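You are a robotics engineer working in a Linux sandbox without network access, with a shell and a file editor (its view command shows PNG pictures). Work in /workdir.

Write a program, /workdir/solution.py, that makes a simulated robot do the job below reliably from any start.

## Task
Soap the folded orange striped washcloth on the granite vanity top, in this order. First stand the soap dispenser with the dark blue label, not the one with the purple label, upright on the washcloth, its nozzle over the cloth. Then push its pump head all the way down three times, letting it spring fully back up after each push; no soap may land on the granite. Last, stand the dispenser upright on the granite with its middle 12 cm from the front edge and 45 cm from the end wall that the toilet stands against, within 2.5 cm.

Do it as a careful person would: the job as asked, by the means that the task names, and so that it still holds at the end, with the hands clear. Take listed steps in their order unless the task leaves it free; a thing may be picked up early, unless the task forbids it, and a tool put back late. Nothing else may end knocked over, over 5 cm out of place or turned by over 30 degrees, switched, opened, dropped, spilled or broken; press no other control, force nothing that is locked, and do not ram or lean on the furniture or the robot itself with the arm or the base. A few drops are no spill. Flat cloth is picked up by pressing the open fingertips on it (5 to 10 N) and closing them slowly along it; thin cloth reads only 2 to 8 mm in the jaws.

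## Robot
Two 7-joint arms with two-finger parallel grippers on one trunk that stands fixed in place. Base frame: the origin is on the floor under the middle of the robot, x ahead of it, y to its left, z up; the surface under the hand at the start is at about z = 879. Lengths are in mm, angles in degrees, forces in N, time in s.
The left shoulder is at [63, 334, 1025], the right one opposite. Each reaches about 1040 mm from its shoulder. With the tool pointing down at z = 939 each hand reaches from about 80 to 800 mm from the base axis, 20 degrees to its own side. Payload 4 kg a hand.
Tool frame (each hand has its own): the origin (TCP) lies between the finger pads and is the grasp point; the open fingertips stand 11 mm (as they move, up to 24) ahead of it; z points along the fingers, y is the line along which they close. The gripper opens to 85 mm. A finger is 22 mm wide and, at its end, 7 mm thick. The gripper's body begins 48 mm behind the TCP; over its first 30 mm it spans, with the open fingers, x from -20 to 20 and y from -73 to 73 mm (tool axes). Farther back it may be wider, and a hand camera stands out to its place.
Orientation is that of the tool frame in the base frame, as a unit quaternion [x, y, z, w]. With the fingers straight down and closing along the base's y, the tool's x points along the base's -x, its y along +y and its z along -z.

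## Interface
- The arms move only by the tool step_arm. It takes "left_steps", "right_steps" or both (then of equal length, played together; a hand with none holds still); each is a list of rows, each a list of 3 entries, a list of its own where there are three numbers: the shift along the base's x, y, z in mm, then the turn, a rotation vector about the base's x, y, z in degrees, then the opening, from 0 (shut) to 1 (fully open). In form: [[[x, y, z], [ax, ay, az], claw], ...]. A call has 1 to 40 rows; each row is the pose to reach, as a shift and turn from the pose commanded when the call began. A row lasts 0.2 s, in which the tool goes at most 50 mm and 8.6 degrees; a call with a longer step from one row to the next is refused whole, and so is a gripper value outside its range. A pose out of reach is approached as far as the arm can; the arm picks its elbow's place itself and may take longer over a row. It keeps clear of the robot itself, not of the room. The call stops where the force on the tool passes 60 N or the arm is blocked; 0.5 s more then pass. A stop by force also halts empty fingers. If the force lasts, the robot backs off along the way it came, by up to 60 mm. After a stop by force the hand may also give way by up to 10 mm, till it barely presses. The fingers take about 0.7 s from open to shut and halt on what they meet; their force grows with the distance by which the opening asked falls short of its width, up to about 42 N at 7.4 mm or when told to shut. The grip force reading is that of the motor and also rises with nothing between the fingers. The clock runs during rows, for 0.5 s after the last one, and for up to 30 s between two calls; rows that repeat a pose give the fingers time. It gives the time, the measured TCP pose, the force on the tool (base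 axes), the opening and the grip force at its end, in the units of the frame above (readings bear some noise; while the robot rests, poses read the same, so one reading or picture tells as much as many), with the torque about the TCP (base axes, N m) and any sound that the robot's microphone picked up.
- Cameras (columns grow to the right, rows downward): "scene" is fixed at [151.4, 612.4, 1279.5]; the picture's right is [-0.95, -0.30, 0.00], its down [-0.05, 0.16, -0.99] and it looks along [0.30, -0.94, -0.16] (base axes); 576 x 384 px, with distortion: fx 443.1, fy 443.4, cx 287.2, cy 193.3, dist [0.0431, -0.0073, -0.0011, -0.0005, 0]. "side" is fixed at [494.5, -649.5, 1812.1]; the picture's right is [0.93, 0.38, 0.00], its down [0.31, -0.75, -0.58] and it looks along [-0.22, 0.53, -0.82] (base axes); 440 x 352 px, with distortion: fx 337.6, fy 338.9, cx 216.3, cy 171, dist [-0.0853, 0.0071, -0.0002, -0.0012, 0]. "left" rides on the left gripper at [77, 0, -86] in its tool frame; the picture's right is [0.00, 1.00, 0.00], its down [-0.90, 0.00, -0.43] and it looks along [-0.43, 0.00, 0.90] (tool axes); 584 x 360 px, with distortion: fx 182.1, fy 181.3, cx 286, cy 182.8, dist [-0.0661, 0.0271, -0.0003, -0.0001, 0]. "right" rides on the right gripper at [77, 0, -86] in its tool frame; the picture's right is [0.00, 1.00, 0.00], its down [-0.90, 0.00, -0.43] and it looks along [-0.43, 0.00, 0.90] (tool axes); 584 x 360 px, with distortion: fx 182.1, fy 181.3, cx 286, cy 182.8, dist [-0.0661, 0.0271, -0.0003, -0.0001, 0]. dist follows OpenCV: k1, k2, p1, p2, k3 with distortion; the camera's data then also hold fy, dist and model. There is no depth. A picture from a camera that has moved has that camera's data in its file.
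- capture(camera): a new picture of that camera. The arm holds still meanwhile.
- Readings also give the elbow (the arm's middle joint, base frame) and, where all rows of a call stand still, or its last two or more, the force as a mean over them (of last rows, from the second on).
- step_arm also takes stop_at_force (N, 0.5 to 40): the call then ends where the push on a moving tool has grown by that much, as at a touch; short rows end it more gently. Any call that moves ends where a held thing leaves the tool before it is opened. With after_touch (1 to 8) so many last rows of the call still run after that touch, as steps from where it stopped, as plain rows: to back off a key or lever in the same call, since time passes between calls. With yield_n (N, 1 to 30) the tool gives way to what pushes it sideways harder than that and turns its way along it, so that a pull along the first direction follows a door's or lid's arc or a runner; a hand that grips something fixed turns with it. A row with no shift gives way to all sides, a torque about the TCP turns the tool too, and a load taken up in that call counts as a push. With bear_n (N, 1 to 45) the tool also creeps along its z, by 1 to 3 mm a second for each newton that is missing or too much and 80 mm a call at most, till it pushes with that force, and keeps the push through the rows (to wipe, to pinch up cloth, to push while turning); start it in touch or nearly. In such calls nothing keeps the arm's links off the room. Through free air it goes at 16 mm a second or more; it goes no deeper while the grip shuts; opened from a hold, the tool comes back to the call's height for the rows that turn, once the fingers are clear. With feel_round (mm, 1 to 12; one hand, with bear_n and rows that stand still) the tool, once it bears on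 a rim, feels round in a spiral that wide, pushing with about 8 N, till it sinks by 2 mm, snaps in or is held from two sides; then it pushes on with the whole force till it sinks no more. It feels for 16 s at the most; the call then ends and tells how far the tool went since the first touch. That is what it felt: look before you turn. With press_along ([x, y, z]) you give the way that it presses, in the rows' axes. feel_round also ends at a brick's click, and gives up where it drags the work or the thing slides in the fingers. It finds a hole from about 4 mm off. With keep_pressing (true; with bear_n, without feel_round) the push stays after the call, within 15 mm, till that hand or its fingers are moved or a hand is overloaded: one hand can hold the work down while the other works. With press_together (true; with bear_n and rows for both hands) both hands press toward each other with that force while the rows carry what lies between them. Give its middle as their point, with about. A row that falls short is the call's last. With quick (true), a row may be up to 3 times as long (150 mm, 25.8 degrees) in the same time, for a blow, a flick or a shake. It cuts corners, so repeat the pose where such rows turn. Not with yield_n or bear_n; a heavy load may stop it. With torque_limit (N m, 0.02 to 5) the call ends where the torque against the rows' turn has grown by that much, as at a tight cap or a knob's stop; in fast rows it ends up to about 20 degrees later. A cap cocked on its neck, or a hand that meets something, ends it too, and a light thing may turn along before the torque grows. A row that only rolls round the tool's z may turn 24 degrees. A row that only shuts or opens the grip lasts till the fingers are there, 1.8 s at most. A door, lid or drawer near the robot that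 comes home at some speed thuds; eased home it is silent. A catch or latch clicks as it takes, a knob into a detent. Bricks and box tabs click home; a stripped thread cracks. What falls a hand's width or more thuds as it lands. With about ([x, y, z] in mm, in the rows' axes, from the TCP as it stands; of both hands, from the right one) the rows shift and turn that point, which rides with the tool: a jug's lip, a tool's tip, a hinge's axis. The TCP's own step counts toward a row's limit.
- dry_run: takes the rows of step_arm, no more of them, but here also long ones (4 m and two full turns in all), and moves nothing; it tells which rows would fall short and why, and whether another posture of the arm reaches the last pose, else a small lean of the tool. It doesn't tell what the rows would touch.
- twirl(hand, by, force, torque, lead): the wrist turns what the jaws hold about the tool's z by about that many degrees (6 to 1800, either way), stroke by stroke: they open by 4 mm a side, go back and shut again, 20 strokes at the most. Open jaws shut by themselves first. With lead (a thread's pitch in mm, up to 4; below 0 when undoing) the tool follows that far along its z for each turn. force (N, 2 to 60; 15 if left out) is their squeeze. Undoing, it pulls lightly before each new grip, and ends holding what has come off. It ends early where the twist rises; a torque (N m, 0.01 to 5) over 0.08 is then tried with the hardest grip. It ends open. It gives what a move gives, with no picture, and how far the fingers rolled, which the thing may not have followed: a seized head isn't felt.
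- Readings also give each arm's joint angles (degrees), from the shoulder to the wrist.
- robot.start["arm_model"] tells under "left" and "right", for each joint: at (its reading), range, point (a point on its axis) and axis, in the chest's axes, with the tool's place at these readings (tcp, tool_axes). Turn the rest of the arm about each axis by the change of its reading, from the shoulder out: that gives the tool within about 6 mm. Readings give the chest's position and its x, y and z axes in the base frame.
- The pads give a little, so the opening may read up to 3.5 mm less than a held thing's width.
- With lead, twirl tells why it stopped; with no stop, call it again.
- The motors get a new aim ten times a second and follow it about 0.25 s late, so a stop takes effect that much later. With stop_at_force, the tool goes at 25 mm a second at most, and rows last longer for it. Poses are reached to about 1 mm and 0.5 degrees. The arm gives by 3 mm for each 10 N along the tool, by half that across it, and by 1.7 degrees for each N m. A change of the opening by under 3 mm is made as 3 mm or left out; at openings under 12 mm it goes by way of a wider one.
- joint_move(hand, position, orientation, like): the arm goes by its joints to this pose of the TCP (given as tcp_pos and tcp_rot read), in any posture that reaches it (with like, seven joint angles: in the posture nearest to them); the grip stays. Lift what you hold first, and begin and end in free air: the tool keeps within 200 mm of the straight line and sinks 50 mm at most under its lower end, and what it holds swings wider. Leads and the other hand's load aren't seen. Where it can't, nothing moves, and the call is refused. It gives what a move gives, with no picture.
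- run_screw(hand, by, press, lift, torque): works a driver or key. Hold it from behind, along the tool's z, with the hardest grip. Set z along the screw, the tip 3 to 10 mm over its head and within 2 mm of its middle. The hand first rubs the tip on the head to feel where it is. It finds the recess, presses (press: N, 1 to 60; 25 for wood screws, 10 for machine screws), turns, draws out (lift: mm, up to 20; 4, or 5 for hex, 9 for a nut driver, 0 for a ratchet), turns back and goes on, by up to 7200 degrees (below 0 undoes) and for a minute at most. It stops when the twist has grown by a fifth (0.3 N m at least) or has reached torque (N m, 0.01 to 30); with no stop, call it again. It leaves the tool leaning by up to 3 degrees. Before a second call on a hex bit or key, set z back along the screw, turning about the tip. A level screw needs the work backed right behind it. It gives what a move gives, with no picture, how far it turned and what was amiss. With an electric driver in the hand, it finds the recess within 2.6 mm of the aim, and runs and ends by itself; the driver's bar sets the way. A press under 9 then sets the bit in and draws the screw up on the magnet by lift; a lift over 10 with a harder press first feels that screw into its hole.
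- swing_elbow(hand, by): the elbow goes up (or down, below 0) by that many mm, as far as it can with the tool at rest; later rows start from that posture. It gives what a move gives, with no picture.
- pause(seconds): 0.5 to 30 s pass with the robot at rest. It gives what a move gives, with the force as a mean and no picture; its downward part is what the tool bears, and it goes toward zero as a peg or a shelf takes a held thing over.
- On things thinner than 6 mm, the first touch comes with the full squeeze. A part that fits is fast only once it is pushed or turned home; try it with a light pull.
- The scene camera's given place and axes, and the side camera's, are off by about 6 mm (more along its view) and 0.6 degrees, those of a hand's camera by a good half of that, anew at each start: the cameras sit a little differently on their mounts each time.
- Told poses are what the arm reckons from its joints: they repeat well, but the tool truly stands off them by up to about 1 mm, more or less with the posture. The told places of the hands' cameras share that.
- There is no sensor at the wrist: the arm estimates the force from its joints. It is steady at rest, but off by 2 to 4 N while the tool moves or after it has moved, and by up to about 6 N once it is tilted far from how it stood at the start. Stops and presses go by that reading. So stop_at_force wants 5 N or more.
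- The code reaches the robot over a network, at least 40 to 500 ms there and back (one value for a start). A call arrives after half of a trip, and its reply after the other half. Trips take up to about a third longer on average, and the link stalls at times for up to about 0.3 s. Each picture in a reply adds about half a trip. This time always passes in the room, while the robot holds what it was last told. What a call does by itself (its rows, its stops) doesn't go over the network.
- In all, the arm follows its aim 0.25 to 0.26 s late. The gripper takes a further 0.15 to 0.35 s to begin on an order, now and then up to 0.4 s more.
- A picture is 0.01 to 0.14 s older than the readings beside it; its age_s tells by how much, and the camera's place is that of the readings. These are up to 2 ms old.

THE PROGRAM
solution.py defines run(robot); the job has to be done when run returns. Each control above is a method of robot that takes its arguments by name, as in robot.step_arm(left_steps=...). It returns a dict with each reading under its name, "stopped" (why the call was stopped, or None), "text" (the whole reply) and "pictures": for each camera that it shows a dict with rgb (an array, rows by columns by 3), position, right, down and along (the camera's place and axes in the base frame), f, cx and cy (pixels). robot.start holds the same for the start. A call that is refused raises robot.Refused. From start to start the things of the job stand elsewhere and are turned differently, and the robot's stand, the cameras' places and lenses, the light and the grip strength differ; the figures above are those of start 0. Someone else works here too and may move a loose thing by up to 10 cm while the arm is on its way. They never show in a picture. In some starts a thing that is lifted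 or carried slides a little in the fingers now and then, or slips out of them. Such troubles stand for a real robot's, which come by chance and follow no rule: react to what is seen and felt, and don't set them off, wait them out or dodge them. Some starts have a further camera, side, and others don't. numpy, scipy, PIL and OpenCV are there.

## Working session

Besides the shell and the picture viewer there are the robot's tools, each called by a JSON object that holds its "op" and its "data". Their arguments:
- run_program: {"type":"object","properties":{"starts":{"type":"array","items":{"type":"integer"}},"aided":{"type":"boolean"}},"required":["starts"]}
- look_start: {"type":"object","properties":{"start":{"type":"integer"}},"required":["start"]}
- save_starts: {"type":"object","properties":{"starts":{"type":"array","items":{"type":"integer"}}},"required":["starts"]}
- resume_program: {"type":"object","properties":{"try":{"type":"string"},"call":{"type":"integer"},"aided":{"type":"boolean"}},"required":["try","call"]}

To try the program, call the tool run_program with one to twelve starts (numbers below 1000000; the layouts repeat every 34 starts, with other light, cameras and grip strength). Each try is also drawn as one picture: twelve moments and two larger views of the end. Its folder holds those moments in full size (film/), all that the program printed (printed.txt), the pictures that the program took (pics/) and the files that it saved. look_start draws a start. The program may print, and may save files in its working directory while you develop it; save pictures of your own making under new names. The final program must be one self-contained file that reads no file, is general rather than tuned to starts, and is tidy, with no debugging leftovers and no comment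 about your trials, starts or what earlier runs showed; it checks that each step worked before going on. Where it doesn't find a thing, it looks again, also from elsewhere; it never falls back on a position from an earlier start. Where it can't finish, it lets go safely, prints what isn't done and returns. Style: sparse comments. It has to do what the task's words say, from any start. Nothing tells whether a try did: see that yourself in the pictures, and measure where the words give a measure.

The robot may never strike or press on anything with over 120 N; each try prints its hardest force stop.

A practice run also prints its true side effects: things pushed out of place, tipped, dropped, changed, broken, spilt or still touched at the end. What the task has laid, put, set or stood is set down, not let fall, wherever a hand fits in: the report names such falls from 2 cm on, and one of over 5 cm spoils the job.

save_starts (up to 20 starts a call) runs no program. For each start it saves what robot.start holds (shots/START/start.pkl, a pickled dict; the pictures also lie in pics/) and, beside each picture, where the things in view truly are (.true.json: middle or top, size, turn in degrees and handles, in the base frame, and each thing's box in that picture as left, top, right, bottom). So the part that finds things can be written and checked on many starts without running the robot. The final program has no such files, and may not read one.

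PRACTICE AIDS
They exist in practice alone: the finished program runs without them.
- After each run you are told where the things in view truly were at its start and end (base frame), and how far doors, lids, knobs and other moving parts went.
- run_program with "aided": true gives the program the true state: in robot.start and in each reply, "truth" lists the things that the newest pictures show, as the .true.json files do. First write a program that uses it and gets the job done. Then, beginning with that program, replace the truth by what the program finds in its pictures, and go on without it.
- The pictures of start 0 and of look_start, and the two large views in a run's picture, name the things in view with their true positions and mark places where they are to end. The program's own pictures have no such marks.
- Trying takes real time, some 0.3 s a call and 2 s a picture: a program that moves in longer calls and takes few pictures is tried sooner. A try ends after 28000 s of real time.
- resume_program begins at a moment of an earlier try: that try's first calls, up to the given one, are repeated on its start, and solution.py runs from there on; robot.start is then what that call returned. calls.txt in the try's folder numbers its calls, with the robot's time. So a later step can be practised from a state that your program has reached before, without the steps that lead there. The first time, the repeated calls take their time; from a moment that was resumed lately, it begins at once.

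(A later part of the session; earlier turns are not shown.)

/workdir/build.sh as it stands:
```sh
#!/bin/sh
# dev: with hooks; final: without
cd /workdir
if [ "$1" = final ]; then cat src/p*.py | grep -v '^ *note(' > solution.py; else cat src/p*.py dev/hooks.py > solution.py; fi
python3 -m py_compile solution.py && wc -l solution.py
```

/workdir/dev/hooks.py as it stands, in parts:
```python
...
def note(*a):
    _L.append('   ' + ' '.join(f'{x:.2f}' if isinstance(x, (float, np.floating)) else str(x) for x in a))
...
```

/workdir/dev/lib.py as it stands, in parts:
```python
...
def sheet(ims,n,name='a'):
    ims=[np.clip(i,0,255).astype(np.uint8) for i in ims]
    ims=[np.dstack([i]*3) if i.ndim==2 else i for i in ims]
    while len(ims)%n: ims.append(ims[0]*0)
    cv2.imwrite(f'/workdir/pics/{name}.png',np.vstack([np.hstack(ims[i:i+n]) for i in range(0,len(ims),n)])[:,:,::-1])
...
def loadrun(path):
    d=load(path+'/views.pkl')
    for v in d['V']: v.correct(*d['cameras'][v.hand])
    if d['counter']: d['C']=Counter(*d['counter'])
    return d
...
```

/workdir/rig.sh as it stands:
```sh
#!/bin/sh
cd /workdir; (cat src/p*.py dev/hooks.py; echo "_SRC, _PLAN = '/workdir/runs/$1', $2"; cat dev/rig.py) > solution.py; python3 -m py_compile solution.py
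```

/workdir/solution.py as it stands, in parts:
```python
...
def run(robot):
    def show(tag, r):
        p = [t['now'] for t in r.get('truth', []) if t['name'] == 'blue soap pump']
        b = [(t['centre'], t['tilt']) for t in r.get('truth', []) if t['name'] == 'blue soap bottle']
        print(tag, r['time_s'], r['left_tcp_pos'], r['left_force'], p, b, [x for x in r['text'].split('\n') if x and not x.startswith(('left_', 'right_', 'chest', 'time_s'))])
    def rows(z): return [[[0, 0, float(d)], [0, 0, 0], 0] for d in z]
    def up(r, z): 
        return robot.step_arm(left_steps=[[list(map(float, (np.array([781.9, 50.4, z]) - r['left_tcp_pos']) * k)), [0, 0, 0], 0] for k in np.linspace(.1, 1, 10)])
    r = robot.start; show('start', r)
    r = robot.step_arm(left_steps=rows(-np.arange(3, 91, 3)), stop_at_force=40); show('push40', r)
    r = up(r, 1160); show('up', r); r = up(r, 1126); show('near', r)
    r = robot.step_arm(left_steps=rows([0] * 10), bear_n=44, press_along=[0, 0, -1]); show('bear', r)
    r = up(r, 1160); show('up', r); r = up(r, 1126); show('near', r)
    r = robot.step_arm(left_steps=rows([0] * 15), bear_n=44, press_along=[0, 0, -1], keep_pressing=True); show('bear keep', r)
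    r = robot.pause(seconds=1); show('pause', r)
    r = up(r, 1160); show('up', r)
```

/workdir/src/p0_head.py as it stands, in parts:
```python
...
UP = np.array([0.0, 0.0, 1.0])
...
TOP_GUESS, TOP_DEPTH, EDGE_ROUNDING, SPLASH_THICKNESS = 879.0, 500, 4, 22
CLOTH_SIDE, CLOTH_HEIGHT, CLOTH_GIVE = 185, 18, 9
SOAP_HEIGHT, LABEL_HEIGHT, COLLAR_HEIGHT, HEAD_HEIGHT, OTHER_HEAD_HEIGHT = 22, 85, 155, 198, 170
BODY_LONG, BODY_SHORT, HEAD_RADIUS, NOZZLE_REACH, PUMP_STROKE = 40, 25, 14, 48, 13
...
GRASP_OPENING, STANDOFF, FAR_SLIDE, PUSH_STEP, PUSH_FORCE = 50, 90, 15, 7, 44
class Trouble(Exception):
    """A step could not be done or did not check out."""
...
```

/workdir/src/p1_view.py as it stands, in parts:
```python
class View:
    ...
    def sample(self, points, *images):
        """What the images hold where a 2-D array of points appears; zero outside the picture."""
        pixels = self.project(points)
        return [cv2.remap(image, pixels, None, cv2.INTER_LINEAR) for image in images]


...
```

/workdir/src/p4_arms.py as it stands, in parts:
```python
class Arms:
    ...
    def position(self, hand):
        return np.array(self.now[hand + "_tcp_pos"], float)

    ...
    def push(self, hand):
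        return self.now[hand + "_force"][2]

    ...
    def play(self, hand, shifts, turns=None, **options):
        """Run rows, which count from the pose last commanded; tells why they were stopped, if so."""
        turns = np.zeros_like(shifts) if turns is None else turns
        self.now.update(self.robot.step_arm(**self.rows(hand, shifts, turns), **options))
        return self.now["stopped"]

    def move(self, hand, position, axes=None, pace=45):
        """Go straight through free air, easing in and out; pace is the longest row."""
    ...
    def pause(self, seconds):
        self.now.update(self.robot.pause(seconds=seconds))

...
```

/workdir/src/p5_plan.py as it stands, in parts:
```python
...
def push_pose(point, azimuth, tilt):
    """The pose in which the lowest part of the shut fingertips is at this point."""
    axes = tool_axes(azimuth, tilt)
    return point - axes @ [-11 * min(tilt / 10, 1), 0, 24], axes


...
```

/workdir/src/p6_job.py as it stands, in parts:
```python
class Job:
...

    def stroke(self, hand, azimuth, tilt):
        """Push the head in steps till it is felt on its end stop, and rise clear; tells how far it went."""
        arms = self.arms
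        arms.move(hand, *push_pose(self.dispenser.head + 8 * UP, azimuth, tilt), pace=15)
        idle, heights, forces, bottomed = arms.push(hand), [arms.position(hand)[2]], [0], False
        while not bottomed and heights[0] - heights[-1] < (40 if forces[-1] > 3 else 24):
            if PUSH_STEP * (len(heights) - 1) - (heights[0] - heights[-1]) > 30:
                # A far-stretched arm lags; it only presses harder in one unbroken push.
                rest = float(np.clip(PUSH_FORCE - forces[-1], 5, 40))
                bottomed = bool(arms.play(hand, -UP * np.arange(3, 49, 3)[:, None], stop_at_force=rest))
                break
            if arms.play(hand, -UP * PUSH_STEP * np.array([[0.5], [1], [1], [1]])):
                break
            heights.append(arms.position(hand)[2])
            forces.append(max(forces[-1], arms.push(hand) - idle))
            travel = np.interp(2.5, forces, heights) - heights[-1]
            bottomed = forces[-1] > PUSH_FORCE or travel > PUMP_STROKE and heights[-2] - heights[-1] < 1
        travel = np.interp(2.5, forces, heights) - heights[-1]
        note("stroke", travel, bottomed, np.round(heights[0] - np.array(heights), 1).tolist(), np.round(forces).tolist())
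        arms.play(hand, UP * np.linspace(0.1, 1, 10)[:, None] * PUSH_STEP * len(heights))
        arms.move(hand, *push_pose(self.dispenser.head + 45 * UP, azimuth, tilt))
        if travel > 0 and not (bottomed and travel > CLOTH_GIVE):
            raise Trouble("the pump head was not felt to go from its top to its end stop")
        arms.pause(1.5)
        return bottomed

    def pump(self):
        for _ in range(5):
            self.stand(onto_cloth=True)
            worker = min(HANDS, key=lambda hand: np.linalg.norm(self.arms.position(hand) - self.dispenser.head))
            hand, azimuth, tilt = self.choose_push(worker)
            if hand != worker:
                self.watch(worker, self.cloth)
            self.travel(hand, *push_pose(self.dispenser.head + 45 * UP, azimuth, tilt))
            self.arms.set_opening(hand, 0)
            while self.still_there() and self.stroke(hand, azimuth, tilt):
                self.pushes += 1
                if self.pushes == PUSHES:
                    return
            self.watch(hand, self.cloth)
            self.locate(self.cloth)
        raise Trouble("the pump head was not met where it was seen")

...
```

{"op": "resume_program", "data": {"try": "runs/028_start241", "call": 62, "aided": true}}

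```text
start 241: the program ran to its end; ended at 119 s after 9 calls; force stops 0; side effects: none; picture: runs/029_start241/film.png
truly, at the start (base frame, mm): blue soap bottle middle [770.0, 251.0, 961.0], turned -100.0 degrees; orange washcloth middle [783.0, 44.0, 890.0], its own corners [[775.0, 179.0, 882.0], [762.0, 171.0, 887.0], [759.0, 173.0, 893.0], [787.0, 169.0, 897.0]], 27% lying open; blue soap pump middle [762.0, 252.0, 1072.0], slid to -0.0 (shut 0.0, open 13.0); vanity top top [1004.0, -99.0, 879.0], turned -135.0 degrees; wipes tub lid middle [304.0, 695.0, 1094.0], turned to -0.0 degrees (shut 0.0, open 120.0); bathroom spray trigger middle [442.0, 680.0, 1087.0], turned to -0.0 degrees (shut 0.0, open 22.0); wipes tub middle [305.0, 697.0, 984.0], turned -35.0 degrees; glass spray trigger middle [493.0, 796.0, 1115.0], turned to -0.0 degrees (shut 0.0, open 22.0); bathroom spray middle [433.0, 716.0, 1009.0], turned 15.0 degrees; glass spray middle [477.0, 830.0, 1023.0], turned 25.0 degrees
truly, at the end (base frame, mm): blue soap bottle middle [784.0, 49.0, 979.0], turned -132.0 degrees; orange washcloth middle [783.0, 44.0, 890.0], its own corners [[775.0, 179.0, 882.0], [761.0, 171.0, 887.0], [759.0, 172.0, 893.0], [787.0, 168.0, 897.0]], 27% lying open; blue soap pump middle [780.0, 53.0, 1091.0], slid to -0.0 (shut 0.0, open 13.0); vanity top top [1004.0, -99.0, 879.0], turned -135.0 degrees; tall plastic cup middle [948.0, 275.0, 963.0], turned -80.0 degrees; lilac soap pump middle [923.0, 398.0, 1044.0], slid to -0.0 (shut 0.0, open 13.0); lilac soap bottle middle [931.0, 399.0, 947.0], turned -85.0 degrees
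truly, parts that move: blue soap pump slides from 0 (shut) to 13 (open) mm: -0 at the start, -0 to 4.6 on the way, -0 at the end; wipes tub lid turns from 0 (shut) to 120 (open) degrees: -0 at the start, -0 to -0 on the way, -0 at the end; bathroom spray trigger turns from 0 (shut) to 22 (open) degrees: -0 at the start, -0 to -0 on the way, -0 at the end; glass spray trigger turns from 0 (shut) to 22 (open) degrees: -0 at the start, -0 to -0 on the way, -0 at the end; hot faucet handle turns from 0 (shut) to 75 (open) degrees: 0 at the start, 0 to 0 on the way, 0 at the end; cold faucet handle turns from 0 (shut) to 75 (open) degrees: 0 at the start, 0 to 0 on the way, 0 at the end; sink drain lift rod slides from 0 (shut) to 24 (open) mm: -0 at the start, -0 to -0 on the way, -0 at the end; lilac soap pump slides from 0 (shut) to 13 (open) mm: -0 at the start, -0 to -0 on the way, -0 at the end
start 89.0 [781.7, 50.5, 1130.5] [1.5, 0.4, 0.6] [-0.0] [([785.0, 49.0, 979.0], 0)] ["left joints allow a turn about the tool's z of: [190.0, -200.0]"]
push40 95.5 [786.1, 46.8, 1113.6] [-1.0, 0.1, 9.1] [3.4] [([787.0, 48.0, 974.0], 3)] ["left joints allow a turn about the tool's z of: [200.0, -210.0]", "stopped in row 29 (left hand): the force on the tool changed by as much as was asked; the commanded pose now lies on the row's line, as far along as the tool got"]
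up 98.3 [782.2, 51.2, 1146.9] [-1.2, -1.3, -0.7] [-0.0] [([784.0, 49.0, 979.0], 1)] ["left joints allow a turn about the tool's z of: [200.0, -200.0]"]
near 101.0 [781.9, 50.2, 1125.0] [0.0, -0.8, 1.0] [-0.0] [([784.0, 49.0, 979.0], 1)] ["left joints allow a turn about the tool's z of: [200.0, -200.0]"]
bear 104.3 [785.9, 48.5, 1112.5] [0.1, -0.3, 9.5] [3.7] [([787.0, 49.0, 974.0], 3)] ["left joints allow a turn about the tool's z of: [210.0, -210.0]", 'stops so far: 1', 'stopped in row 10 (left hand): the arm was blocked; the commanded pose is now the measured one']
up 107.0 [781.1, 51.0, 1148.5] [0.2, 0.3, -1.7] [-0.0] [([785.0, 49.0, 979.0], 1)] ["left joints allow a turn about the tool's z of: [200.0, -210.0]", 'stops so far: 1']
near 109.8 [781.7, 51.0, 1125.1] [0.1, 1.7, 1.7] [-0.0] [([785.0, 49.0, 979.0], 1)] ["left joints allow a turn about the tool's z of: [210.0, -210.0]", 'stops so far: 1']
bear keep 114.0 [787.9, 46.4, 1110.1] [1.1, -0.2, 10.5] [4.6] [([788.0, 47.0, 974.0], 4)] ["left joints allow a turn about the tool's z of: [220.0, -220.0]", 'stops so far: 2', 'stopped in row 15 (left hand): the arm was blocked; the commanded pose is now the measured one']
pause 115.8 [787.4, 46.4, 1110.5] [1.5, -0.1, 9.8] [4.3] [([788.0, 47.0, 974.0], 4)] ['stops so far: 2']
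up 118.5 [781.8, 52.7, 1148.2] [0.9, 1.8, -1.6] [-0.0] [([784.0, 49.0, 979.0], 1)] ["left joints allow a turn about the tool's z of: [210.0, -210.0]", 'stops so far: 2']
```

```bash
cd /workdir && python3 - <<'E'
s=open('solution.py').read()
i=s.index("    r = up(r, 1160); show('up', r); r = up(r, 1126)")
s=s[:i]+"    r = up(r, 1170); show('up', r); r = robot.pause(seconds=2)\n    from PIL import Image\n    for c in ('left','right'): Image.fromarray(np.asarray(robot.capture(camera=c)['pictures'][c]['rgb'],np.uint8)).save('end_'+c+'.png')\n"
open('solution.py','w').write(s)
E
```

```text
(no output)
```

{"op": "resume_program", "data": {"try": "runs/028_start241", "call": 62, "aided": true}}

```text
start 241: the program ran to its end; ended at 102 s after 5 calls; force stops 0; side effects: soap blue pump was pressed out of turn; picture: runs/030_start241/film.png
truly, at the start (base frame, mm): blue soap bottle middle [770.0, 251.0, 961.0], turned -100.0 degrees; orange washcloth middle [783.0, 44.0, 890.0], its own corners [[775.0, 179.0, 882.0], [762.0, 171.0, 887.0], [759.0, 173.0, 893.0], [787.0, 169.0, 897.0]], 27% lying open; blue soap pump middle [762.0, 252.0, 1072.0], slid to -0.0 (shut 0.0, open 13.0); vanity top top [1004.0, -99.0, 879.0], turned -135.0 degrees; wipes tub lid middle [304.0, 695.0, 1094.0], turned to -0.0 degrees (shut 0.0, open 120.0); bathroom spray trigger middle [442.0, 680.0, 1087.0], turned to -0.0 degrees (shut 0.0, open 22.0); wipes tub middle [305.0, 697.0, 984.0], turned -35.0 degrees; glass spray trigger middle [493.0, 796.0, 1115.0], turned to -0.0 degrees (shut 0.0, open 22.0); bathroom spray middle [433.0, 716.0, 1009.0], turned 15.0 degrees; glass spray middle [477.0, 830.0, 1023.0], turned 25.0 degrees
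truly, at the end (base frame, mm): blue soap bottle middle [785.0, 49.0, 979.0], turned -132.0 degrees; orange washcloth middle [783.0, 44.0, 890.0], its own corners [[775.0, 179.0, 882.0], [761.0, 171.0, 887.0], [759.0, 172.0, 893.0], [787.0, 168.0, 897.0]], 27% lying open; blue soap pump middle [780.0, 53.0, 1091.0], slid to -0.0 (shut 0.0, open 13.0); vanity top top [1004.0, -99.0, 879.0], turned -135.0 degrees; tall plastic cup middle [948.0, 275.0, 963.0], turned -80.0 degrees; lilac soap pump middle [923.0, 398.0, 1044.0], slid to -0.0 (shut 0.0, open 13.0); lilac soap bottle middle [931.0, 399.0, 947.0], turned -85.0 degrees
truly, parts that move: blue soap pump slides from 0 (shut) to 13 (open) mm: -0 at the start, -0 to 3.4 on the way, -0 at the end; wipes tub lid turns from 0 (shut) to 120 (open) degrees: -0 at the start, -0 to -0 on the way, -0 at the end; bathroom spray trigger turns from 0 (shut) to 22 (open) degrees: -0 at the start, -0 to -0 on the way, -0 at the end; glass spray trigger turns from 0 (shut) to 22 (open) degrees: -0 at the start, -0 to -0 on the way, -0 at the end; lilac soap pump slides from 0 (shut) to 13 (open) mm: -0 at the start, -0 to -0 on the way, -0 at the end
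start 89.0 [781.7, 50.5, 1130.5] [1.5, 0.4, 0.6] [-0.0] [([785.0, 49.0, 979.0], 0)] ["left joints allow a turn about the tool's z of: [190.0, -200.0]"]
push40 95.5 [786.1, 46.8, 1113.6] [-1.0, 0.1, 9.1] [3.4] [([787.0, 48.0, 974.0], 3)] ["left joints allow a turn about the tool's z of: [200.0, -210.0]", "stopped in row 29 (left hand): the force on the tool changed by as much as was asked; the commanded pose now lies on the row's line, as far along as the tool got"]
up 98.3 [782.5, 51.4, 1156.9] [-1.1, -1.0, -1.0] [-0.0] [([785.0, 49.0, 979.0], 1)] ["left joints allow a turn about the tool's z of: [190.0, -200.0]"]
```

```bash
cd /workdir && python3 - <<'E'
p='src/p6_job.py'; s=open(p).read()
old=s[s.index("    def stroke(self, hand, azimuth, tilt):"):s.index("    def pump(self):")]
new='''    def stroke(self, hand, azimuth, tilt):
        """Push the head in steps till it is felt on its end stop, and rise clear; tells whether it was met."""
        arms = self.arms
        arms.move(hand, *push_pose(self.dispenser.head + 8 * UP, azimuth, tilt), pace=15)
        start, idle = arms.position(hand)[2], arms.push(hand)
        depths, forces, travel, bottomed, lagging = [0], [0], 0, False, False
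        while not (bottomed or lagging) and depths[-1] < (40 if forces[-1] > 3 else 24):
            if arms.play(hand, -UP * PUSH_STEP * np.array([[0.5], [1], [1], [1]])):
                break
            depths.append(start - arms.position(hand)[2])
            forces.append(max(forces[-1], arms.push(hand) - idle))
            travel = depths[-1] - np.interp(2.5, forces, depths)
            bottomed = forces[-1] > PUSH_FORCE or travel > PUMP_STROKE and depths[-1] - depths[-2] < 1
            lagging = not bottomed and PUSH_STEP * (len(depths) - 1) - depths[-1] > 22
        if lagging:
            # A far-stretched arm gives so much that it only presses harder in one unbroken push.
            rest = float(np.clip(PUSH_FORCE - forces[-1], 5, 40))
            bottomed = bool(arms.play(hand, -UP * np.arange(3, 73, 3)[:, None], stop_at_force=rest))
        rise = PUSH_STEP * len(depths)
        arms.play(hand, UP * np.linspace(0.1, 1, 10)[:, None] * rise)
        if lagging:
            travel += start + rise - arms.position(hand)[2] - depths[-1]
        note("stroke", travel, bottomed, lagging, np.round(depths, 1).tolist(), np.round(forces).tolist())
        arms.move(hand, *push_pose(self.dispenser.head + 45 * UP, azimuth, tilt))
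        if travel > 0 and not (bottomed and travel > PUMP_STROKE):
            raise Trouble("the pump head was not felt to go from its top to its end stop")
        arms.pause(1.5)
        return bottomed

'''
s=s.replace(old,new); open(p,'w').write(s)
p='src/p0_head.py'; s=open(p).read()
s=s.replace("CLOTH_SIDE, CLOTH_HEIGHT, CLOTH_GIVE = 185, 18, 9","CLOTH_SIDE, CLOTH_HEIGHT = 185, 18"); open(p,'w').write(s)
E
grep -n CLOTH_GIVE src/*; cat runs/01[5-9]_*/log.txt runs/028*/log.txt | grep "^   stroke" | awk '{print $2}' | sort -n | head -8 | tr '\n' ' '; ./build.sh
```

```text
16.49 16.53 16.99 17.16 17.60 17.98 18.30 18.38 1107 solution.py
```

{"op": "run_program", "data": {"starts": [241,37,275,309,343,377], "aided": true}}

```text
start 241: the program ran to its end; ended at 196 s after 134 calls; force stops 0; side effects: none; picture: runs/031_start241/film.png
truly, at the start (base frame, mm): blue soap bottle middle [770.0, 251.0, 961.0], turned -100.0 degrees; orange washcloth middle [783.0, 44.0, 890.0], its own corners [[775.0, 179.0, 882.0], [762.0, 171.0, 887.0], [759.0, 173.0, 893.0], [787.0, 169.0, 897.0]], 27% lying open; blue soap pump middle [762.0, 252.0, 1072.0], slid to -0.0 (shut 0.0, open 13.0); vanity top top [1004.0, -99.0, 879.0], turned -135.0 degrees; wipes tub lid middle [304.0, 695.0, 1094.0], turned to -0.0 degrees (shut 0.0, open 120.0); bathroom spray trigger middle [442.0, 680.0, 1087.0], turned to -0.0 degrees (shut 0.0, open 22.0); wipes tub middle [305.0, 697.0, 984.0], turned -35.0 degrees; glass spray trigger middle [493.0, 796.0, 1115.0], turned to -0.0 degrees (shut 0.0, open 22.0); bathroom spray middle [433.0, 716.0, 1009.0], turned 15.0 degrees; glass spray middle [477.0, 830.0, 1023.0], turned 25.0 degrees
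truly, at the end (base frame, mm): blue soap bottle middle [962.0, -109.0, 961.0], turned -175.0 degrees; orange washcloth middle [783.0, 44.0, 890.0], its own corners [[775.0, 179.0, 882.0], [761.0, 171.0, 887.0], [760.0, 172.0, 893.0], [787.0, 168.0, 897.0]], 27% lying open; blue soap pump middle [961.0, -101.0, 1072.0], slid to -0.0 (shut 0.0, open 13.0); vanity top top [1004.0, -99.0, 879.0], turned -135.0 degrees; paper towel roll middle [1236.0, -127.0, 1023.0], turned -135.0 degrees; lilac soap pump middle [923.0, 398.0, 1044.0], slid to -0.0 (shut 0.0, open 13.0); paper towel stand middle [1236.0, -127.0, 1040.0], turned -100.0 degrees; cold faucet handle middle [789.0, 523.0, 944.0], turned to 0.0 degrees (shut 0.0, open 75.0)
truly, parts that move: blue soap pump slides from 0 (shut) to 13 (open) mm: -0 at the start, -0 to 10 on the way, -0 at the end; wipes tub lid turns from 0 (shut) to 120 (open) degrees: -0 at the start, -0 to -0 on the way, -0 at the end; bathroom spray trigger turns from 0 (shut) to 22 (open) degrees: -0 at the start, -0 to -0 on the way, -0 at the end; glass spray trigger turns from 0 (shut) to 22 (open) degrees: -0 at the start, -0 to -0 on the way, -0 at the end; hot faucet handle turns from 0 (shut) to 75 (open) degrees: 0 at the start, 0 to 0 on the way, 0 at the end; cold faucet handle turns from 0 (shut) to 75 (open) degrees: 0 at the start, 0 to 0 on the way, 0 at the end; sink drain lift rod slides from 0 (shut) to 24 (open) mm: -0 at the start, -0 to -0 on the way, -0 at the end; lilac soap pump slides from 0 (shut) to 13 (open) mm: -0 at the start, -0 to -0 on the way, -0 at the end
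Done: the cloth is soaped and the dispenser stands at its place.
plans ['r60/65/28', 'r58/55/14'] l-22/40 cpu 10 mem 304 trust [1.0, 1.0] goal [7, -6, 0] end [7.0, -3.0] maxerr [3.4, 2.5, 3.0, 5.5] bottoms 0 at 23N max 20N still [1.0, 1.0] held [0.8, -1.5]
t=130 moved blue soap bottle [-3.0, 2.0, 5.0] yaw -132.0>-132.0 tilt 2
t=153 moved blue soap bottle [-5.0, 3.0, 5.0] yaw -132.0>-132.0 tilt 1

start 37: the program ran to its end; ended at 134 s after 120 calls; force stops 0; side effects: none; picture: runs/031_start37/film.png
truly, at the start (base frame, mm): blue soap bottle middle [770.0, 251.0, 961.0], turned -100.0 degrees; orange washcloth middle [783.0, 44.0, 890.0], its own corners [[775.0, 179.0, 882.0], [762.0, 171.0, 887.0], [759.0, 173.0, 893.0], [787.0, 169.0, 897.0]], 27% lying open; blue soap pump middle [762.0, 252.0, 1072.0], slid to -0.0 (shut 0.0, open 13.0); vanity top top [1004.0, -99.0, 879.0], turned -135.0 degrees
truly, at the end (base frame, mm): blue soap bottle middle [770.0, 250.0, 961.0], turned -100.0 degrees; orange washcloth middle [783.0, 44.0, 890.0], its own corners [[775.0, 179.0, 882.0], [762.0, 171.0, 887.0], [759.0, 173.0, 893.0], [787.0, 169.0, 897.0]], 27% lying open; blue soap pump middle [762.0, 252.0, 1072.0], slid to -0.0 (shut 0.0, open 13.0); vanity top top [1004.0, -99.0, 879.0], turned -135.0 degrees; lilac soap pump middle [923.0, 398.0, 1044.0], slid to -0.0 (shut 0.0, open 13.0); tall plastic cup middle [948.0, 275.0, 963.0], turned -80.0 degrees; lilac soap bottle middle [931.0, 399.0, 947.0], turned -85.0 degrees; cold faucet handle middle [789.0, 523.0, 944.0], turned to 0.0 degrees (shut 0.0, open 75.0)
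truly, parts that move: blue soap pump slides from 0 (shut) to 13 (open) mm: -0 at the start, -0 to -0 on the way, -0 at the end; bathroom spray trigger turns from 0 (shut) to 22 (open) degrees: -0 at the start, -0 to -0 on the way, -0 at the end; hot faucet handle turns from 0 (shut) to 75 (open) degrees: 0 at the start, 0 to 0 on the way, 0 at the end; glass spray trigger turns from 0 (shut) to 22 (open) degrees: -0 at the start, -0 to -0 on the way, -0 at the end; wipes tub lid turns from 0 (shut) to 120 (open) degrees: -0 at the start, -0 to -0 on the way, -0 at the end; cold faucet handle turns from 0 (shut) to 75 (open) degrees: 0 at the start, 0 to 0 on the way, 0 at the end; sink drain lift rod slides from 0 (shut) to 24 (open) mm: -0 at the start, -0 to -0 on the way, -0 at the end; lilac soap pump slides from 0 (shut) to 13 (open) mm: -0 at the start, -0 to -0 on the way, -0 at the end
Trying again: the left hand did not get where it was sent (out of reach).
Stopped: the left hand did not get where it was sent (out of reach). Not done: stand the dispenser on the cloth; push the pump three times; stand it at its place.
plans ['l23/75/56', 'l53/80/56'] None cpu 9 mem 254 trust [0.93, 0.68] goal [3, -1, 0] end [-185.0, 356.0] maxerr [2.1, 3.3, 4.0, 1082.6] bottoms 0 at 0N max 0N still [0, 0] held [0.8, -1.9]
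t=45 had to look again
t=93 ['left hand out of reach, approached as far as the arm can: row 3 (row 3: joint 3, 4, 6 at its end (1 is at the shoulder); short by 12.0 mm and 0.0 degrees)']
t=133 ['left hand out of reach, approached as far as the arm can: row 2 (row 2: the arm would meet the other arm; short by 6.0 mm and 4.0 degrees)']

start 275: the program ran to its end; ended at 205 s after 134 calls; force stops 0; side effects: none; picture: runs/031_start275/film.png
truly, at the start (base frame, mm): blue soap bottle middle [770.0, 251.0, 961.0], turned -100.0 degrees; orange washcloth middle [783.0, 44.0, 890.0], its own corners [[775.0, 179.0, 882.0], [762.0, 171.0, 887.0], [759.0, 173.0, 893.0], [787.0, 169.0, 897.0]], 27% lying open; blue soap pump middle [762.0, 252.0, 1072.0], slid to -0.0 (shut 0.0, open 13.0); vanity top top [1004.0, -99.0, 879.0], turned -135.0 degrees
truly, at the end (base frame, mm): blue soap bottle middle [960.0, -108.0, 961.0], turned -175.0 degrees; orange washcloth middle [783.0, 44.0, 890.0], its own corners [[775.0, 179.0, 882.0], [761.0, 171.0, 887.0], [760.0, 172.0, 893.0], [787.0, 168.0, 897.0]], 27% lying open; blue soap pump middle [959.0, -100.0, 1072.0], slid to -0.0 (shut 0.0, open 13.0); vanity top top [1004.0, -99.0, 879.0], turned -135.0 degrees; lilac soap pump middle [923.0, 398.0, 1044.0], slid to -0.0 (shut 0.0, open 13.0); cold faucet handle middle [789.0, 523.0, 944.0], turned to 0.0 degrees (shut 0.0, open 75.0); paper towel roll middle [1236.0, -127.0, 1023.0], turned -135.0 degrees; tall plastic cup middle [948.0, 275.0, 963.0], turned -80.0 degrees; sink drain lift rod middle [766.0, 590.0, 951.0], slid to -0.0 (shut 0.0, open 24.0); lilac soap bottle middle [931.0, 399.0, 947.0], turned -85.0 degrees;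 hot faucet handle middle [698.0, 613.0, 944.0], turned to 0.0 degrees (shut 0.0, open 75.0); paper towel stand middle [1236.0, -127.0, 1040.0], turned -100.0 degrees
truly, parts that move: blue soap pump slides from 0 (shut) to 13 (open) mm: -0 at the start, -0 to 7.8 on the way, -0 at the end; bathroom spray trigger turns from 0 (shut) to 22 (open) degrees: -0 at the start, -0 to -0 on the way, -0 at the end; hot faucet handle turns from 0 (shut) to 75 (open) degrees: 0 at the start, 0 to 0 on the way, 0 at the end; glass spray trigger turns from 0 (shut) to 22 (open) degrees: -0 at the start, -0 to -0 on the way, -0 at the end; wipes tub lid turns from 0 (shut) to 120 (open) degrees: -0 at the start, -0 to -0 on the way, -0 at the end; cold faucet handle turns from 0 (shut) to 75 (open) degrees: 0 at the start, 0 to 0 on the way, 0 at the end; sink drain lift rod slides from 0 (shut) to 24 (open) mm: -0 at the start, -0 to -0 on the way, -0 at the end; lilac soap pump slides from 0 (shut) to 13 (open) mm: -0 at the start, -0 to -0 on the way, -0 at the end
Done: the cloth is soaped and the dispenser stands at its place.
plans ['r59/65/28', 'r58/55/14'] l-22/40 cpu 10 mem 306 trust [1.0, 1.0] goal [5, -3, 1] end [5.0, -2.0] maxerr [4.0, 3.6, 5.0, 6.6] bottoms 0 at 27N max 19N still [1.0, 1.0] held [0.8, -1.6]
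t=161 moved blue soap bottle [-4.0, 2.0, 5.0] yaw -131.0>-131.0 tilt 1
t=187 slide [-0.0, -2.0, -5.0, -0.0, -1.0]

start 309: the program ran to its end; ended at 202 s after 132 calls; force stops 0; side effects: none; picture: runs/031_start309/film.png
truly, at the start (base frame, mm): blue soap bottle middle [770.0, 251.0, 961.0], turned -100.0 degrees; orange washcloth middle [783.0, 44.0, 890.0], its own corners [[775.0, 179.0, 882.0], [762.0, 171.0, 887.0], [759.0, 173.0, 893.0], [787.0, 169.0, 897.0]], 27% lying open; blue soap pump middle [762.0, 252.0, 1072.0], slid to -0.0 (shut 0.0, open 13.0); vanity top top [1004.0, -99.0, 879.0], turned -135.0 degrees; wipes tub lid middle [304.0, 695.0, 1094.0], turned to -0.0 degrees (shut 0.0, open 120.0); bathroom spray trigger middle [442.0, 680.0, 1087.0], turned to -0.0 degrees (shut 0.0, open 22.0); wipes tub middle [305.0, 697.0, 984.0], turned -35.0 degrees; glass spray trigger middle [493.0, 796.0, 1115.0], turned to -0.0 degrees (shut 0.0, open 22.0); bathroom spray middle [433.0, 716.0, 1009.0], turned 15.0 degrees; glass spray middle [477.0, 830.0, 1023.0], turned 25.0 degrees
truly, at the end (base frame, mm): blue soap bottle middle [960.0, -108.0, 961.0], turned -175.0 degrees; orange washcloth middle [783.0, 44.0, 890.0], its own corners [[775.0, 179.0, 882.0], [761.0, 171.0, 887.0], [760.0, 172.0, 893.0], [787.0, 168.0, 897.0]], 27% lying open; blue soap pump middle [959.0, -101.0, 1072.0], slid to -0.0 (shut 0.0, open 13.0); vanity top top [1004.0, -99.0, 879.0], turned -135.0 degrees; paper towel roll middle [1236.0, -127.0, 1023.0], turned -135.0 degrees; lilac soap pump middle [923.0, 398.0, 1044.0], slid to -0.0 (shut 0.0, open 13.0); paper towel stand middle [1236.0, -127.0, 1040.0], turned -100.0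 degrees; cold faucet handle middle [789.0, 523.0, 944.0], turned to 0.0 degrees (shut 0.0, open 75.0)
truly, parts that move: blue soap pump slides from 0 (shut) to 13 (open) mm: -0 at the start, -0 to 7.5 on the way, -0 at the end; wipes tub lid turns from 0 (shut) to 120 (open) degrees: -0 at the start, -0 to -0 on the way, -0 at the end; bathroom spray trigger turns from 0 (shut) to 22 (open) degrees: -0 at the start, -0 to -0 on the way, -0 at the end; glass spray trigger turns from 0 (shut) to 22 (open) degrees: -0 at the start, -0 to -0 on the way, -0 at the end; hot faucet handle turns from 0 (shut) to 75 (open) degrees: 0 at the start, 0 to 0 on the way, 0 at the end; cold faucet handle turns from 0 (shut) to 75 (open) degrees: 0 at the start, 0 to 0 on the way, 0 at the end; sink drain lift rod slides from 0 (shut) to 24 (open) mm: -0 at the start, -0 to -0 on the way, -0 at the end; lilac soap pump slides from 0 (shut) to 13 (open) mm: -0 at the start, -0 to -0 on the way, -0 at the end
Done: the cloth is soaped and the dispenser stands at its place.
plans ['r60/65/28', 'r58/55/14'] l-21/40 cpu 10 mem 304 trust [0.89, 1.0] goal [4, -3, 2] end [5.0, -2.0] maxerr [4.6, 3.9, 5.0, 5.8] bottoms 0 at 30N max 20N still [0.9, 1.0] held [0.8, -3.4]
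t=134 moved blue soap bottle [-4.0, 3.0, 6.0] yaw -132.0>-132.0 tilt 1

start 343: the program ran to its end; ended at 174 s after 144 calls; force stops 0; side effects: none; picture: runs/031_start343/film.png
truly, at the start (base frame, mm): blue soap bottle middle [770.0, 251.0, 961.0], turned -100.0 degrees; orange washcloth middle [783.0, 44.0, 890.0], its own corners [[775.0, 179.0, 882.0], [762.0, 171.0, 887.0], [759.0, 173.0, 893.0], [787.0, 169.0, 897.0]], 27% lying open; blue soap pump middle [762.0, 252.0, 1072.0], slid to -0.0 (shut 0.0, open 13.0); vanity top top [1004.0, -99.0, 879.0], turned -135.0 degrees
truly, at the end (base frame, mm): blue soap bottle middle [956.0, -98.0, 961.0], turned -167.0 degrees; orange washcloth middle [783.0, 44.0, 890.0], its own corners [[775.0, 179.0, 882.0], [761.0, 171.0, 887.0], [759.0, 172.0, 893.0], [786.0, 168.0, 898.0]], 27% lying open; blue soap pump middle [955.0, -91.0, 1072.0], slid to -0.0 (shut 0.0, open 13.0); vanity top top [1004.0, -99.0, 879.0], turned -135.0 degrees; lilac soap pump middle [923.0, 398.0, 1044.0], slid to -0.0 (shut 0.0, open 13.0); cold faucet handle middle [789.0, 523.0, 944.0], turned to 0.0 degrees (shut 0.0, open 75.0); paper towel roll middle [1236.0, -127.0, 1023.0], turned -135.0 degrees; tall plastic cup middle [948.0, 275.0, 963.0], turned -80.0 degrees; sink drain lift rod middle [766.0, 590.0, 951.0], slid to -0.0 (shut 0.0, open 24.0); hot faucet handle middle [698.0, 613.0, 944.0], turned to 0.0 degrees (shut 0.0, open 75.0); lilac soap bottle middle [931.0, 399.0, 947.0], turned -85.0 degrees; paper towel stand middle [1236.0, -127.0, 1040.0], turned -100.0 degrees; bathroom spray trigger middle [442.0, 680.0, 1087.0], turned to -0.0 degrees (shut 0.0, open 22.0)
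truly, parts that move: blue soap pump slides from 0 (shut) to 13 (open) mm: -0 at the start, -0 to 13 on the way, -0 at the end; bathroom spray trigger turns from 0 (shut) to 22 (open) degrees: -0 at the start, -0 to -0 on the way, -0 at the end; wipes tub lid turns from 0 (shut) to 120 (open) degrees: -0 at the start, -0 to -0 on the way, -0 at the end; hot faucet handle turns from 0 (shut) to 75 (open) degrees: 0 at the start, 0 to 0 on the way, 0 at the end; glass spray trigger turns from 0 (shut) to 22 (open) degrees: -0 at the start, -0 to -0 on the way, -0 at the end; cold faucet handle turns from 0 (shut) to 75 (open) degrees: 0 at the start, 0 to 0 on the way, 0 at the end; sink drain lift rod slides from 0 (shut) to 24 (open) mm: -0 at the start, -0 to -0 on the way, -0 at the end; lilac soap pump slides from 0 (shut) to 13 (open) mm: -0 at the start, -0 to -0 on the way, -0 at the end
Done: the cloth is soaped and the dispenser stands at its place.
plans ['r60/70/28', 'r50/55/14'] l-22/35 cpu 10 mem 259 trust [0.89, 1.0] goal [3, -1, 2] end [1.0, 8.0] maxerr [3.2, 3.6, 4.0, 42.5] bottoms 2 at 22N max 24N still [1.0, 1.0] held [0.8, -1.4]
t=116 moved blue soap bottle [-4.0, 2.0, 5.0] yaw -131.0>-131.0 tilt 2

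start 377: the program ran to its end; ended at 194 s after 135 calls; force stops 0; side effects: none; picture: runs/031_start377/film.png
truly, at the start (base frame, mm): blue soap bottle middle [770.0, 251.0, 961.0], turned -100.0 degrees; orange washcloth middle [783.0, 44.0, 890.0], its own corners [[775.0, 179.0, 882.0], [762.0, 171.0, 887.0], [759.0, 173.0, 893.0], [787.0, 169.0, 897.0]], 27% lying open; blue soap pump middle [762.0, 252.0, 1072.0], slid to -0.0 (shut 0.0, open 13.0); vanity top top [1004.0, -99.0, 879.0], turned -135.0 degrees; wipes tub lid middle [304.0, 695.0, 1094.0], turned to -0.0 degrees (shut 0.0, open 120.0); bathroom spray trigger middle [442.0, 680.0, 1087.0], turned to -0.0 degrees (shut 0.0, open 22.0); wipes tub middle [305.0, 697.0, 984.0], turned -35.0 degrees; glass spray trigger middle [493.0, 796.0, 1115.0], turned to -0.0 degrees (shut 0.0, open 22.0); bathroom spray middle [433.0, 716.0, 1009.0], turned 15.0 degrees; glass spray middle [477.0, 830.0, 1023.0], turned 25.0 degrees
truly, at the end (base frame, mm): blue soap bottle middle [956.0, -102.0, 961.0], turned -175.0 degrees; orange washcloth middle [783.0, 44.0, 890.0], its own corners [[775.0, 179.0, 882.0], [761.0, 171.0, 887.0], [759.0, 172.0, 893.0], [787.0, 168.0, 897.0]], 27% lying open; blue soap pump middle [955.0, -95.0, 1072.0], slid to -0.0 (shut 0.0, open 13.0); vanity top top [1004.0, -99.0, 879.0], turned -135.0 degrees; lilac soap pump middle [923.0, 398.0, 1044.0], slid to -0.0 (shut 0.0, open 13.0); cold faucet handle middle [789.0, 523.0, 944.0], turned to 0.0 degrees (shut 0.0, open 75.0); paper towel roll middle [1236.0, -127.0, 1023.0], turned -135.0 degrees; tall plastic cup middle [948.0, 275.0, 963.0], turned -80.0 degrees; sink drain lift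 rod middle [766.0, 590.0, 951.0], slid to -0.0 (shut 0.0, open 24.0); lilac soap bottle middle [931.0, 399.0, 947.0], turned -85.0 degrees; hot faucet handle middle [698.0, 613.0, 944.0], turned to 0.0 degrees (shut 0.0, open 75.0); paper towel stand middle [1236.0, -127.0, 1040.0], turned -100.0 degrees
truly, parts that move: blue soap pump slides from 0 (shut) to 13 (open) mm: -0 at the start, -0 to 13 on the way, -0 at the end; wipes tub lid turns from 0 (shut) to 120 (open) degrees: -0 at the start, -0 to -0 on the way, -0 at the end; bathroom spray trigger turns from 0 (shut) to 22 (open) degrees: -0 at the start, -0 to -0 on the way, -0 at the end; glass spray trigger turns from 0 (shut) to 22 (open) degrees: -0 at the start, -0 to -0 on the way, -0 at the end; hot faucet handle turns from 0 (shut) to 75 (open) degrees: 0 at the start, 0 to 0 on the way, 0 at the end; cold faucet handle turns from 0 (shut) to 75 (open) degrees: 0 at the start, 0 to 0 on the way, 0 at the end; sink drain lift rod slides from 0 (shut) to 24 (open) mm: -0 at the start, -0 to -0 on the way, -0 at the end; lilac soap pump slides from 0 (shut) to 13 (open) mm: -0 at the start, -0 to -0 on the way, -0 at the end
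Done: the cloth is soaped and the dispenser stands at its place.
plans ['r60/65/28', 'r58/55/14'] l-22/40 cpu 10 mem 304 trust [1.0, 1.0] goal [1, 1, 2] end [1.0, 4.0] maxerr [2.5, 3.4, 3.0, 4.7] bottoms 3 at 16N max 24N still [0.9, 1.0] held [0.8, -2.5]
```

```bash
cd /workdir; grep -v capture runs/031_start37/log.txt | sed 's/F=.*q=/q=/' | cut -c1-170 | head -75; echo; grep "cloth\|^> \(locate\|pick\|choose\)" runs/031_start343/log.txt | cut -c1-120
```

```text
1 joint_move left t=8.3 p=[453.2, 284.8, 1248.9] q=[-4, -9, -7, 85, -4, 74, 5] 
2 step_arm left t=9.8 p=[453.1, 284.6, 1248.9] q=[-4, -9, -7, 85, -4, 74, 5] 
3 joint_move right t=17.6 p=[453.0, -284.4, 1248.7] q=[-12, -9, -13, 85, -5, 74, 6] 
4 step_arm right t=19.1 p=[453.0, -284.3, 1248.7] q=[-12, -8, -13, 84, -5, 74, 6] 
> map_top [] 
   top 879.63 {'left': ([-2.71, 0.99, 0.08, -0.06, 0.22, -0.41], [203, 200, 204], np.float64(0.89)), 'right': ([0.42, 2.11, 0.64, 0.28, 0.1, 0.1], [194, 191, 195], np.flo
   cloth 0.98
   soap 0.35
> look_for_wall [] 
8 step_arm right t=24.7 p=[744.4, 20.3, 1239.6] q=[34, 42, -20, 30, 50, 73, -46] 
   wall 0.00 -0.34 -508.47
11 step_arm right t=27.4 p=[782.2, -15.4, 1240.0] q=[33, 41, -15, 40, 61, 64, -62] 
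   wall 0.00 -0.34 -508.47
14 step_arm right t=30.7 p=[841.4, -161.9, 1238.4] q=[19, 39, -15, 44, 55, 56, -56] 
   wall 1.27 0.37 -1172.47
> watch ['left', [756.0, 235.0, 880.0]] 
17 step_arm left t=34.0 p=[543.2, 447.4, 1239.7] q=[-26, 16, 20, 70, -50, 93, 85] 
> watch ['right', [756.0, 235.0, 880.0]] 
19 step_arm right t=38.8 p=[605.8, -25.3, 1239.8] q=[-20, 33, -71, 62, 16, 61, 22] 
> map_top [] 
   top 879.45 {'left': ([-2.95, 0.39, -0.57, -0.0, 0.19, -0.38], [203, 200, 204], np.float64(0.93)), 'right': ([1.05, 1.97, 0.44, 0.3, 0.13, 0.09], [196, 196, 201], np.fl
   wall 1.26 0.39 -1176.77
> locate [[756.0, 235.0, 880.0]] 
   cloth 0.95
   cloth 0.95
   soap 0.37
   head 0.32 769.72 250.27 1080.52
> watch ['left', [756.0, 235.0, 880.0]] {'skip': 0}
25 step_arm left t=43.7 p=[544.0, 447.0, 1239.8] q=[-26, 16, 20, 70, -50, 94, 86] 
> watch ['right', [756.0, 235.0, 880.0]] {'skip': 0}
27 step_arm right t=44.9 p=[605.8, -25.2, 1239.8] q=[-20, 33, -71, 62, 16, 61, 22] 
   cloth 0.95
   cloth 0.96
   soap 0.40
   head 0.66 769.76 250.52 1080.29
   nozzle 166.00 1.49 0.27
!! had to look again
   ERR head -0.24 -0.48 3.29 nozzle -4.00 cloth -563.37 924.45
   head 0.82 932.78 397.71 1049.45
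> choose_grasp [[220.0, 968.0, 897.0]] {'skip': 0}
> watch ['right', [770.0, 251.0, 882.0], [220.0, 968.0, 897.0]] 
31 step_arm right t=49.9 p=[494.3, 9.8, 1240.4] q=[-32, 46, -95, 76, 7, 57, 47] 
32 dry left left hand would fall short: row 1, 2, 3, 4 (row 1: the arm would meet the other arm; short by 36.0 mm and 11.0 degrees; another posture of the arm reaches the
> watch ['right', [770.0, 251.0, 882.0], [220.0, 968.0, 897.0]] 
34 step_arm right t=51.4 p=[495.2, 9.6, 1238.7] q=[-32, 46, -94, 76, 7, 57, 46] 
35 dry left left hand would fall short: row 1, 2, 3, 4 (row 1: the arm would meet the other arm; short by 56.0 mm and 17.0 degrees; another posture of the arm reaches the
> watch ['right', [770.0, 251.0, 882.0], [220.0, 968.0, 897.0]] 
37 step_arm right t=52.8 p=[494.7, 9.4, 1239.8] q=[-32, 46, -95, 77, 7, 56, 47] 
38 dry left left hand would fall short: row 1, 2, 3, 4 (row 1: the arm would meet the other arm; short by 37.0 mm and 10.0 degrees; another posture of the arm reaches the
> watch ['right', [770.0, 251.0, 882.0], [220.0, 968.0, 897.0]] 
40 step_arm right t=54.2 p=[495.1, 9.5, 1239.9] q=[-32, 46, -94, 76, 7, 57, 47] 
41 dry left left hand would fall short: row 1, 2, 3, 4 (row 1: the arm would meet the other arm; short by 65.0 mm and 20.0 degrees; another posture of the arm reaches the
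> watch ['right', [770.0, 251.0, 882.0], [220.0, 968.0, 897.0]] 
43 step_arm right t=55.6 p=[494.6, 9.5, 1238.7] q=[-32, 46, -94, 77, 7, 57, 47] 
44 dry left left hand would fall short: row 1, 2, 3, 4 (row 1: the arm would meet the other arm; short by 38.0 mm and 11.0 degrees; another posture of the arm reaches the
> watch ['right', [770.0, 251.0, 882.0], [220.0, 968.0, 897.0]] 
46 step_arm right t=57.0 p=[494.5, 9.7, 1239.8] q=[-32, 46, -95, 77, 7, 56, 47] 
47 dry left left hand would fall short: row 1, 2, 4, 5, 6 (row 1: the arm would meet the other arm; short by 19.0 mm and 5.0 degrees; another posture of the arm reaches t
> watch ['right', [770.0, 251.0, 882.0], [220.0, 968.0, 897.0]] 
49 step_arm right t=58.5 p=[494.5, 9.7, 1240.0] q=[-32, 46, -95, 77, 7, 56, 47] 
   grasp left 23.22 75 56.11
> pick ['left', 23.0, 75] 
51 step_arm left t=64.5 p=[682.8, 212.6, 1159.0] q=[80, 70, 112, 103, -80, 32, 15] 
52 step_arm left t=66.0 p=[682.7, 213.9, 1063.1] q=[80, 78, 103, 110, -97, 24, 24] 
> locate [[770.0, 251.0, 882.0]] 
   cloth 0.58
   soap 0.31
   head 0.94 771.07 251.43 1078.25
   nozzle 172.00 1.27 0.37
   ERR head 1.07 0.43 1.25 nozzle 2.00 cloth -563.37 924.45
55 step_arm left t=69.0 p=[764.8, 248.0, 1037.3] q=[67, 82, 100, 101, -107, 26, 28] 
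56 step_arm left t=71.1 p=[764.6, 248.0, 1037.5] q=[67, 82, 100, 101, -107, 27, 28] 
   rel 6.67 -0.67 -76.50 -123.06 1.00
> carry ['left', [771.0, 251.0, 880.0], 23.0, 75] 
57 step_arm left t=72.6 p=[763.7, 248.6, 1080.3] q=[67, 77, 102, 99, -101, 27, 26] 

   cloth 1.00
> locate [[754.0, 235.0, 879.0]] 
   cloth 0.80
   cloth 0.97
   ERR head 1.79 0.20 3.56 nozzle 4.00 cloth 0.33 6.86
> choose_grasp [[783.0, 51.0, 899.0]] {'skip': 0}
> pick ['right', 60.0, 70] 
> locate [[772.0, 251.0, 883.0]] 
   cloth 0.29
   ERR head 3.13 -0.51 2.02 nozzle 4.00 cloth 0.33 6.86
   cloth 0.79
   cloth 0.79
   cloth 0.59
> locate [[749.0, 61.0, 896.0]] 
   cloth 0.97
   cloth 0.73
   ERR head 2.08 -0.89 2.41 nozzle 1.00 cloth -31.01 29.07
> choose_push ['right'] 
   ERR head 2.08 -0.89 2.41 nozzle 1.00 cloth -31.01 29.07
   ERR head -0.92 2.11 2.41 nozzle 1.00 cloth -31.01 29.07
   ERR head 1.08 1.11 2.41 nozzle 1.00 cloth -31.01 29.07
> choose_grasp [[957.0, -107.0, 881.0]] {'skip': 0}
> pick ['right', 50.0, 55] 
> locate [[751.0, 60.0, 899.0]] 
   cloth 1.08
   cloth 1.08
   ERR head 1.24 -1.32 3.20 nozzle -1.00 cloth -4.43 8.60
> locate [[957.0, -107.0, 882.0]] 
   cloth 0.36
   ERR head 0.79 -1.44 1.95 nozzle -1.00 cloth -4.43 8.60
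```

```bash
cd /workdir && cat > dev/t25.py <<'E'
exec(open('/workdir/dev/lib.py').read())
d=loadrun(sys.argv[1]); C=d['C']; ims=[]
plane=C.plane(CLOTH_HEIGHT,4)
print([(i,v['hand'],v['t']) for i,v in enumerate(d['views'])][:40])
for i in map(int,sys.argv[2:]):
    V=d['V'][i]; rgb,o,l=V.sample(plane,V.rgb,V.orange,V.lit)
    ims+=[rgb[::-1,::-1],np.dstack([o*255,o*160+l*60,l*90])[::-1,::-1]]
sheet(ims,2)
E
python3 dev/t25.py runs/031_start37 0 1 2 3 6 7 8 9 10
```

```text
[(0, 'left', 0), (1, 'right', 0), (2, 'left', 19.1), (3, 'right', 19.1), (4, 'right', 24.7), (5, 'right', 27.4), (6, 'right', 30.7), (7, 'left', 38.8), (8, 'right', 38.8), (9, 'left', 38.8), (10, 'right', 38.8), (11, 'left', 44.9), (12, 'right', 44.9), (13, 'left', 66.0), (14, 'right', 66.0), (15, 'left', 72.6), (16, 'left', 74.4), (17, 'left', 76.4), (18, 'left', 78.2), (19, 'left', 80.0), (20, 'left', 81.8), (21, 'left', 83.6), (22, 'left', 85.4), (23, 'left', 87.2), (24, 'left', 89.0), (25, 'left', 94.6), (26, 'left', 96.4), (27, 'left', 98.2), (28, 'left', 100.0), (29, 'left', 102.7), (30, 'left', 104.5), (31, 'left', 107.0), (32, 'left', 108.9), (33, 'left', 110.7), (34, 'left', 112.8), (35, 'left', 120.9), (36, 'right', 120.9)]
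```

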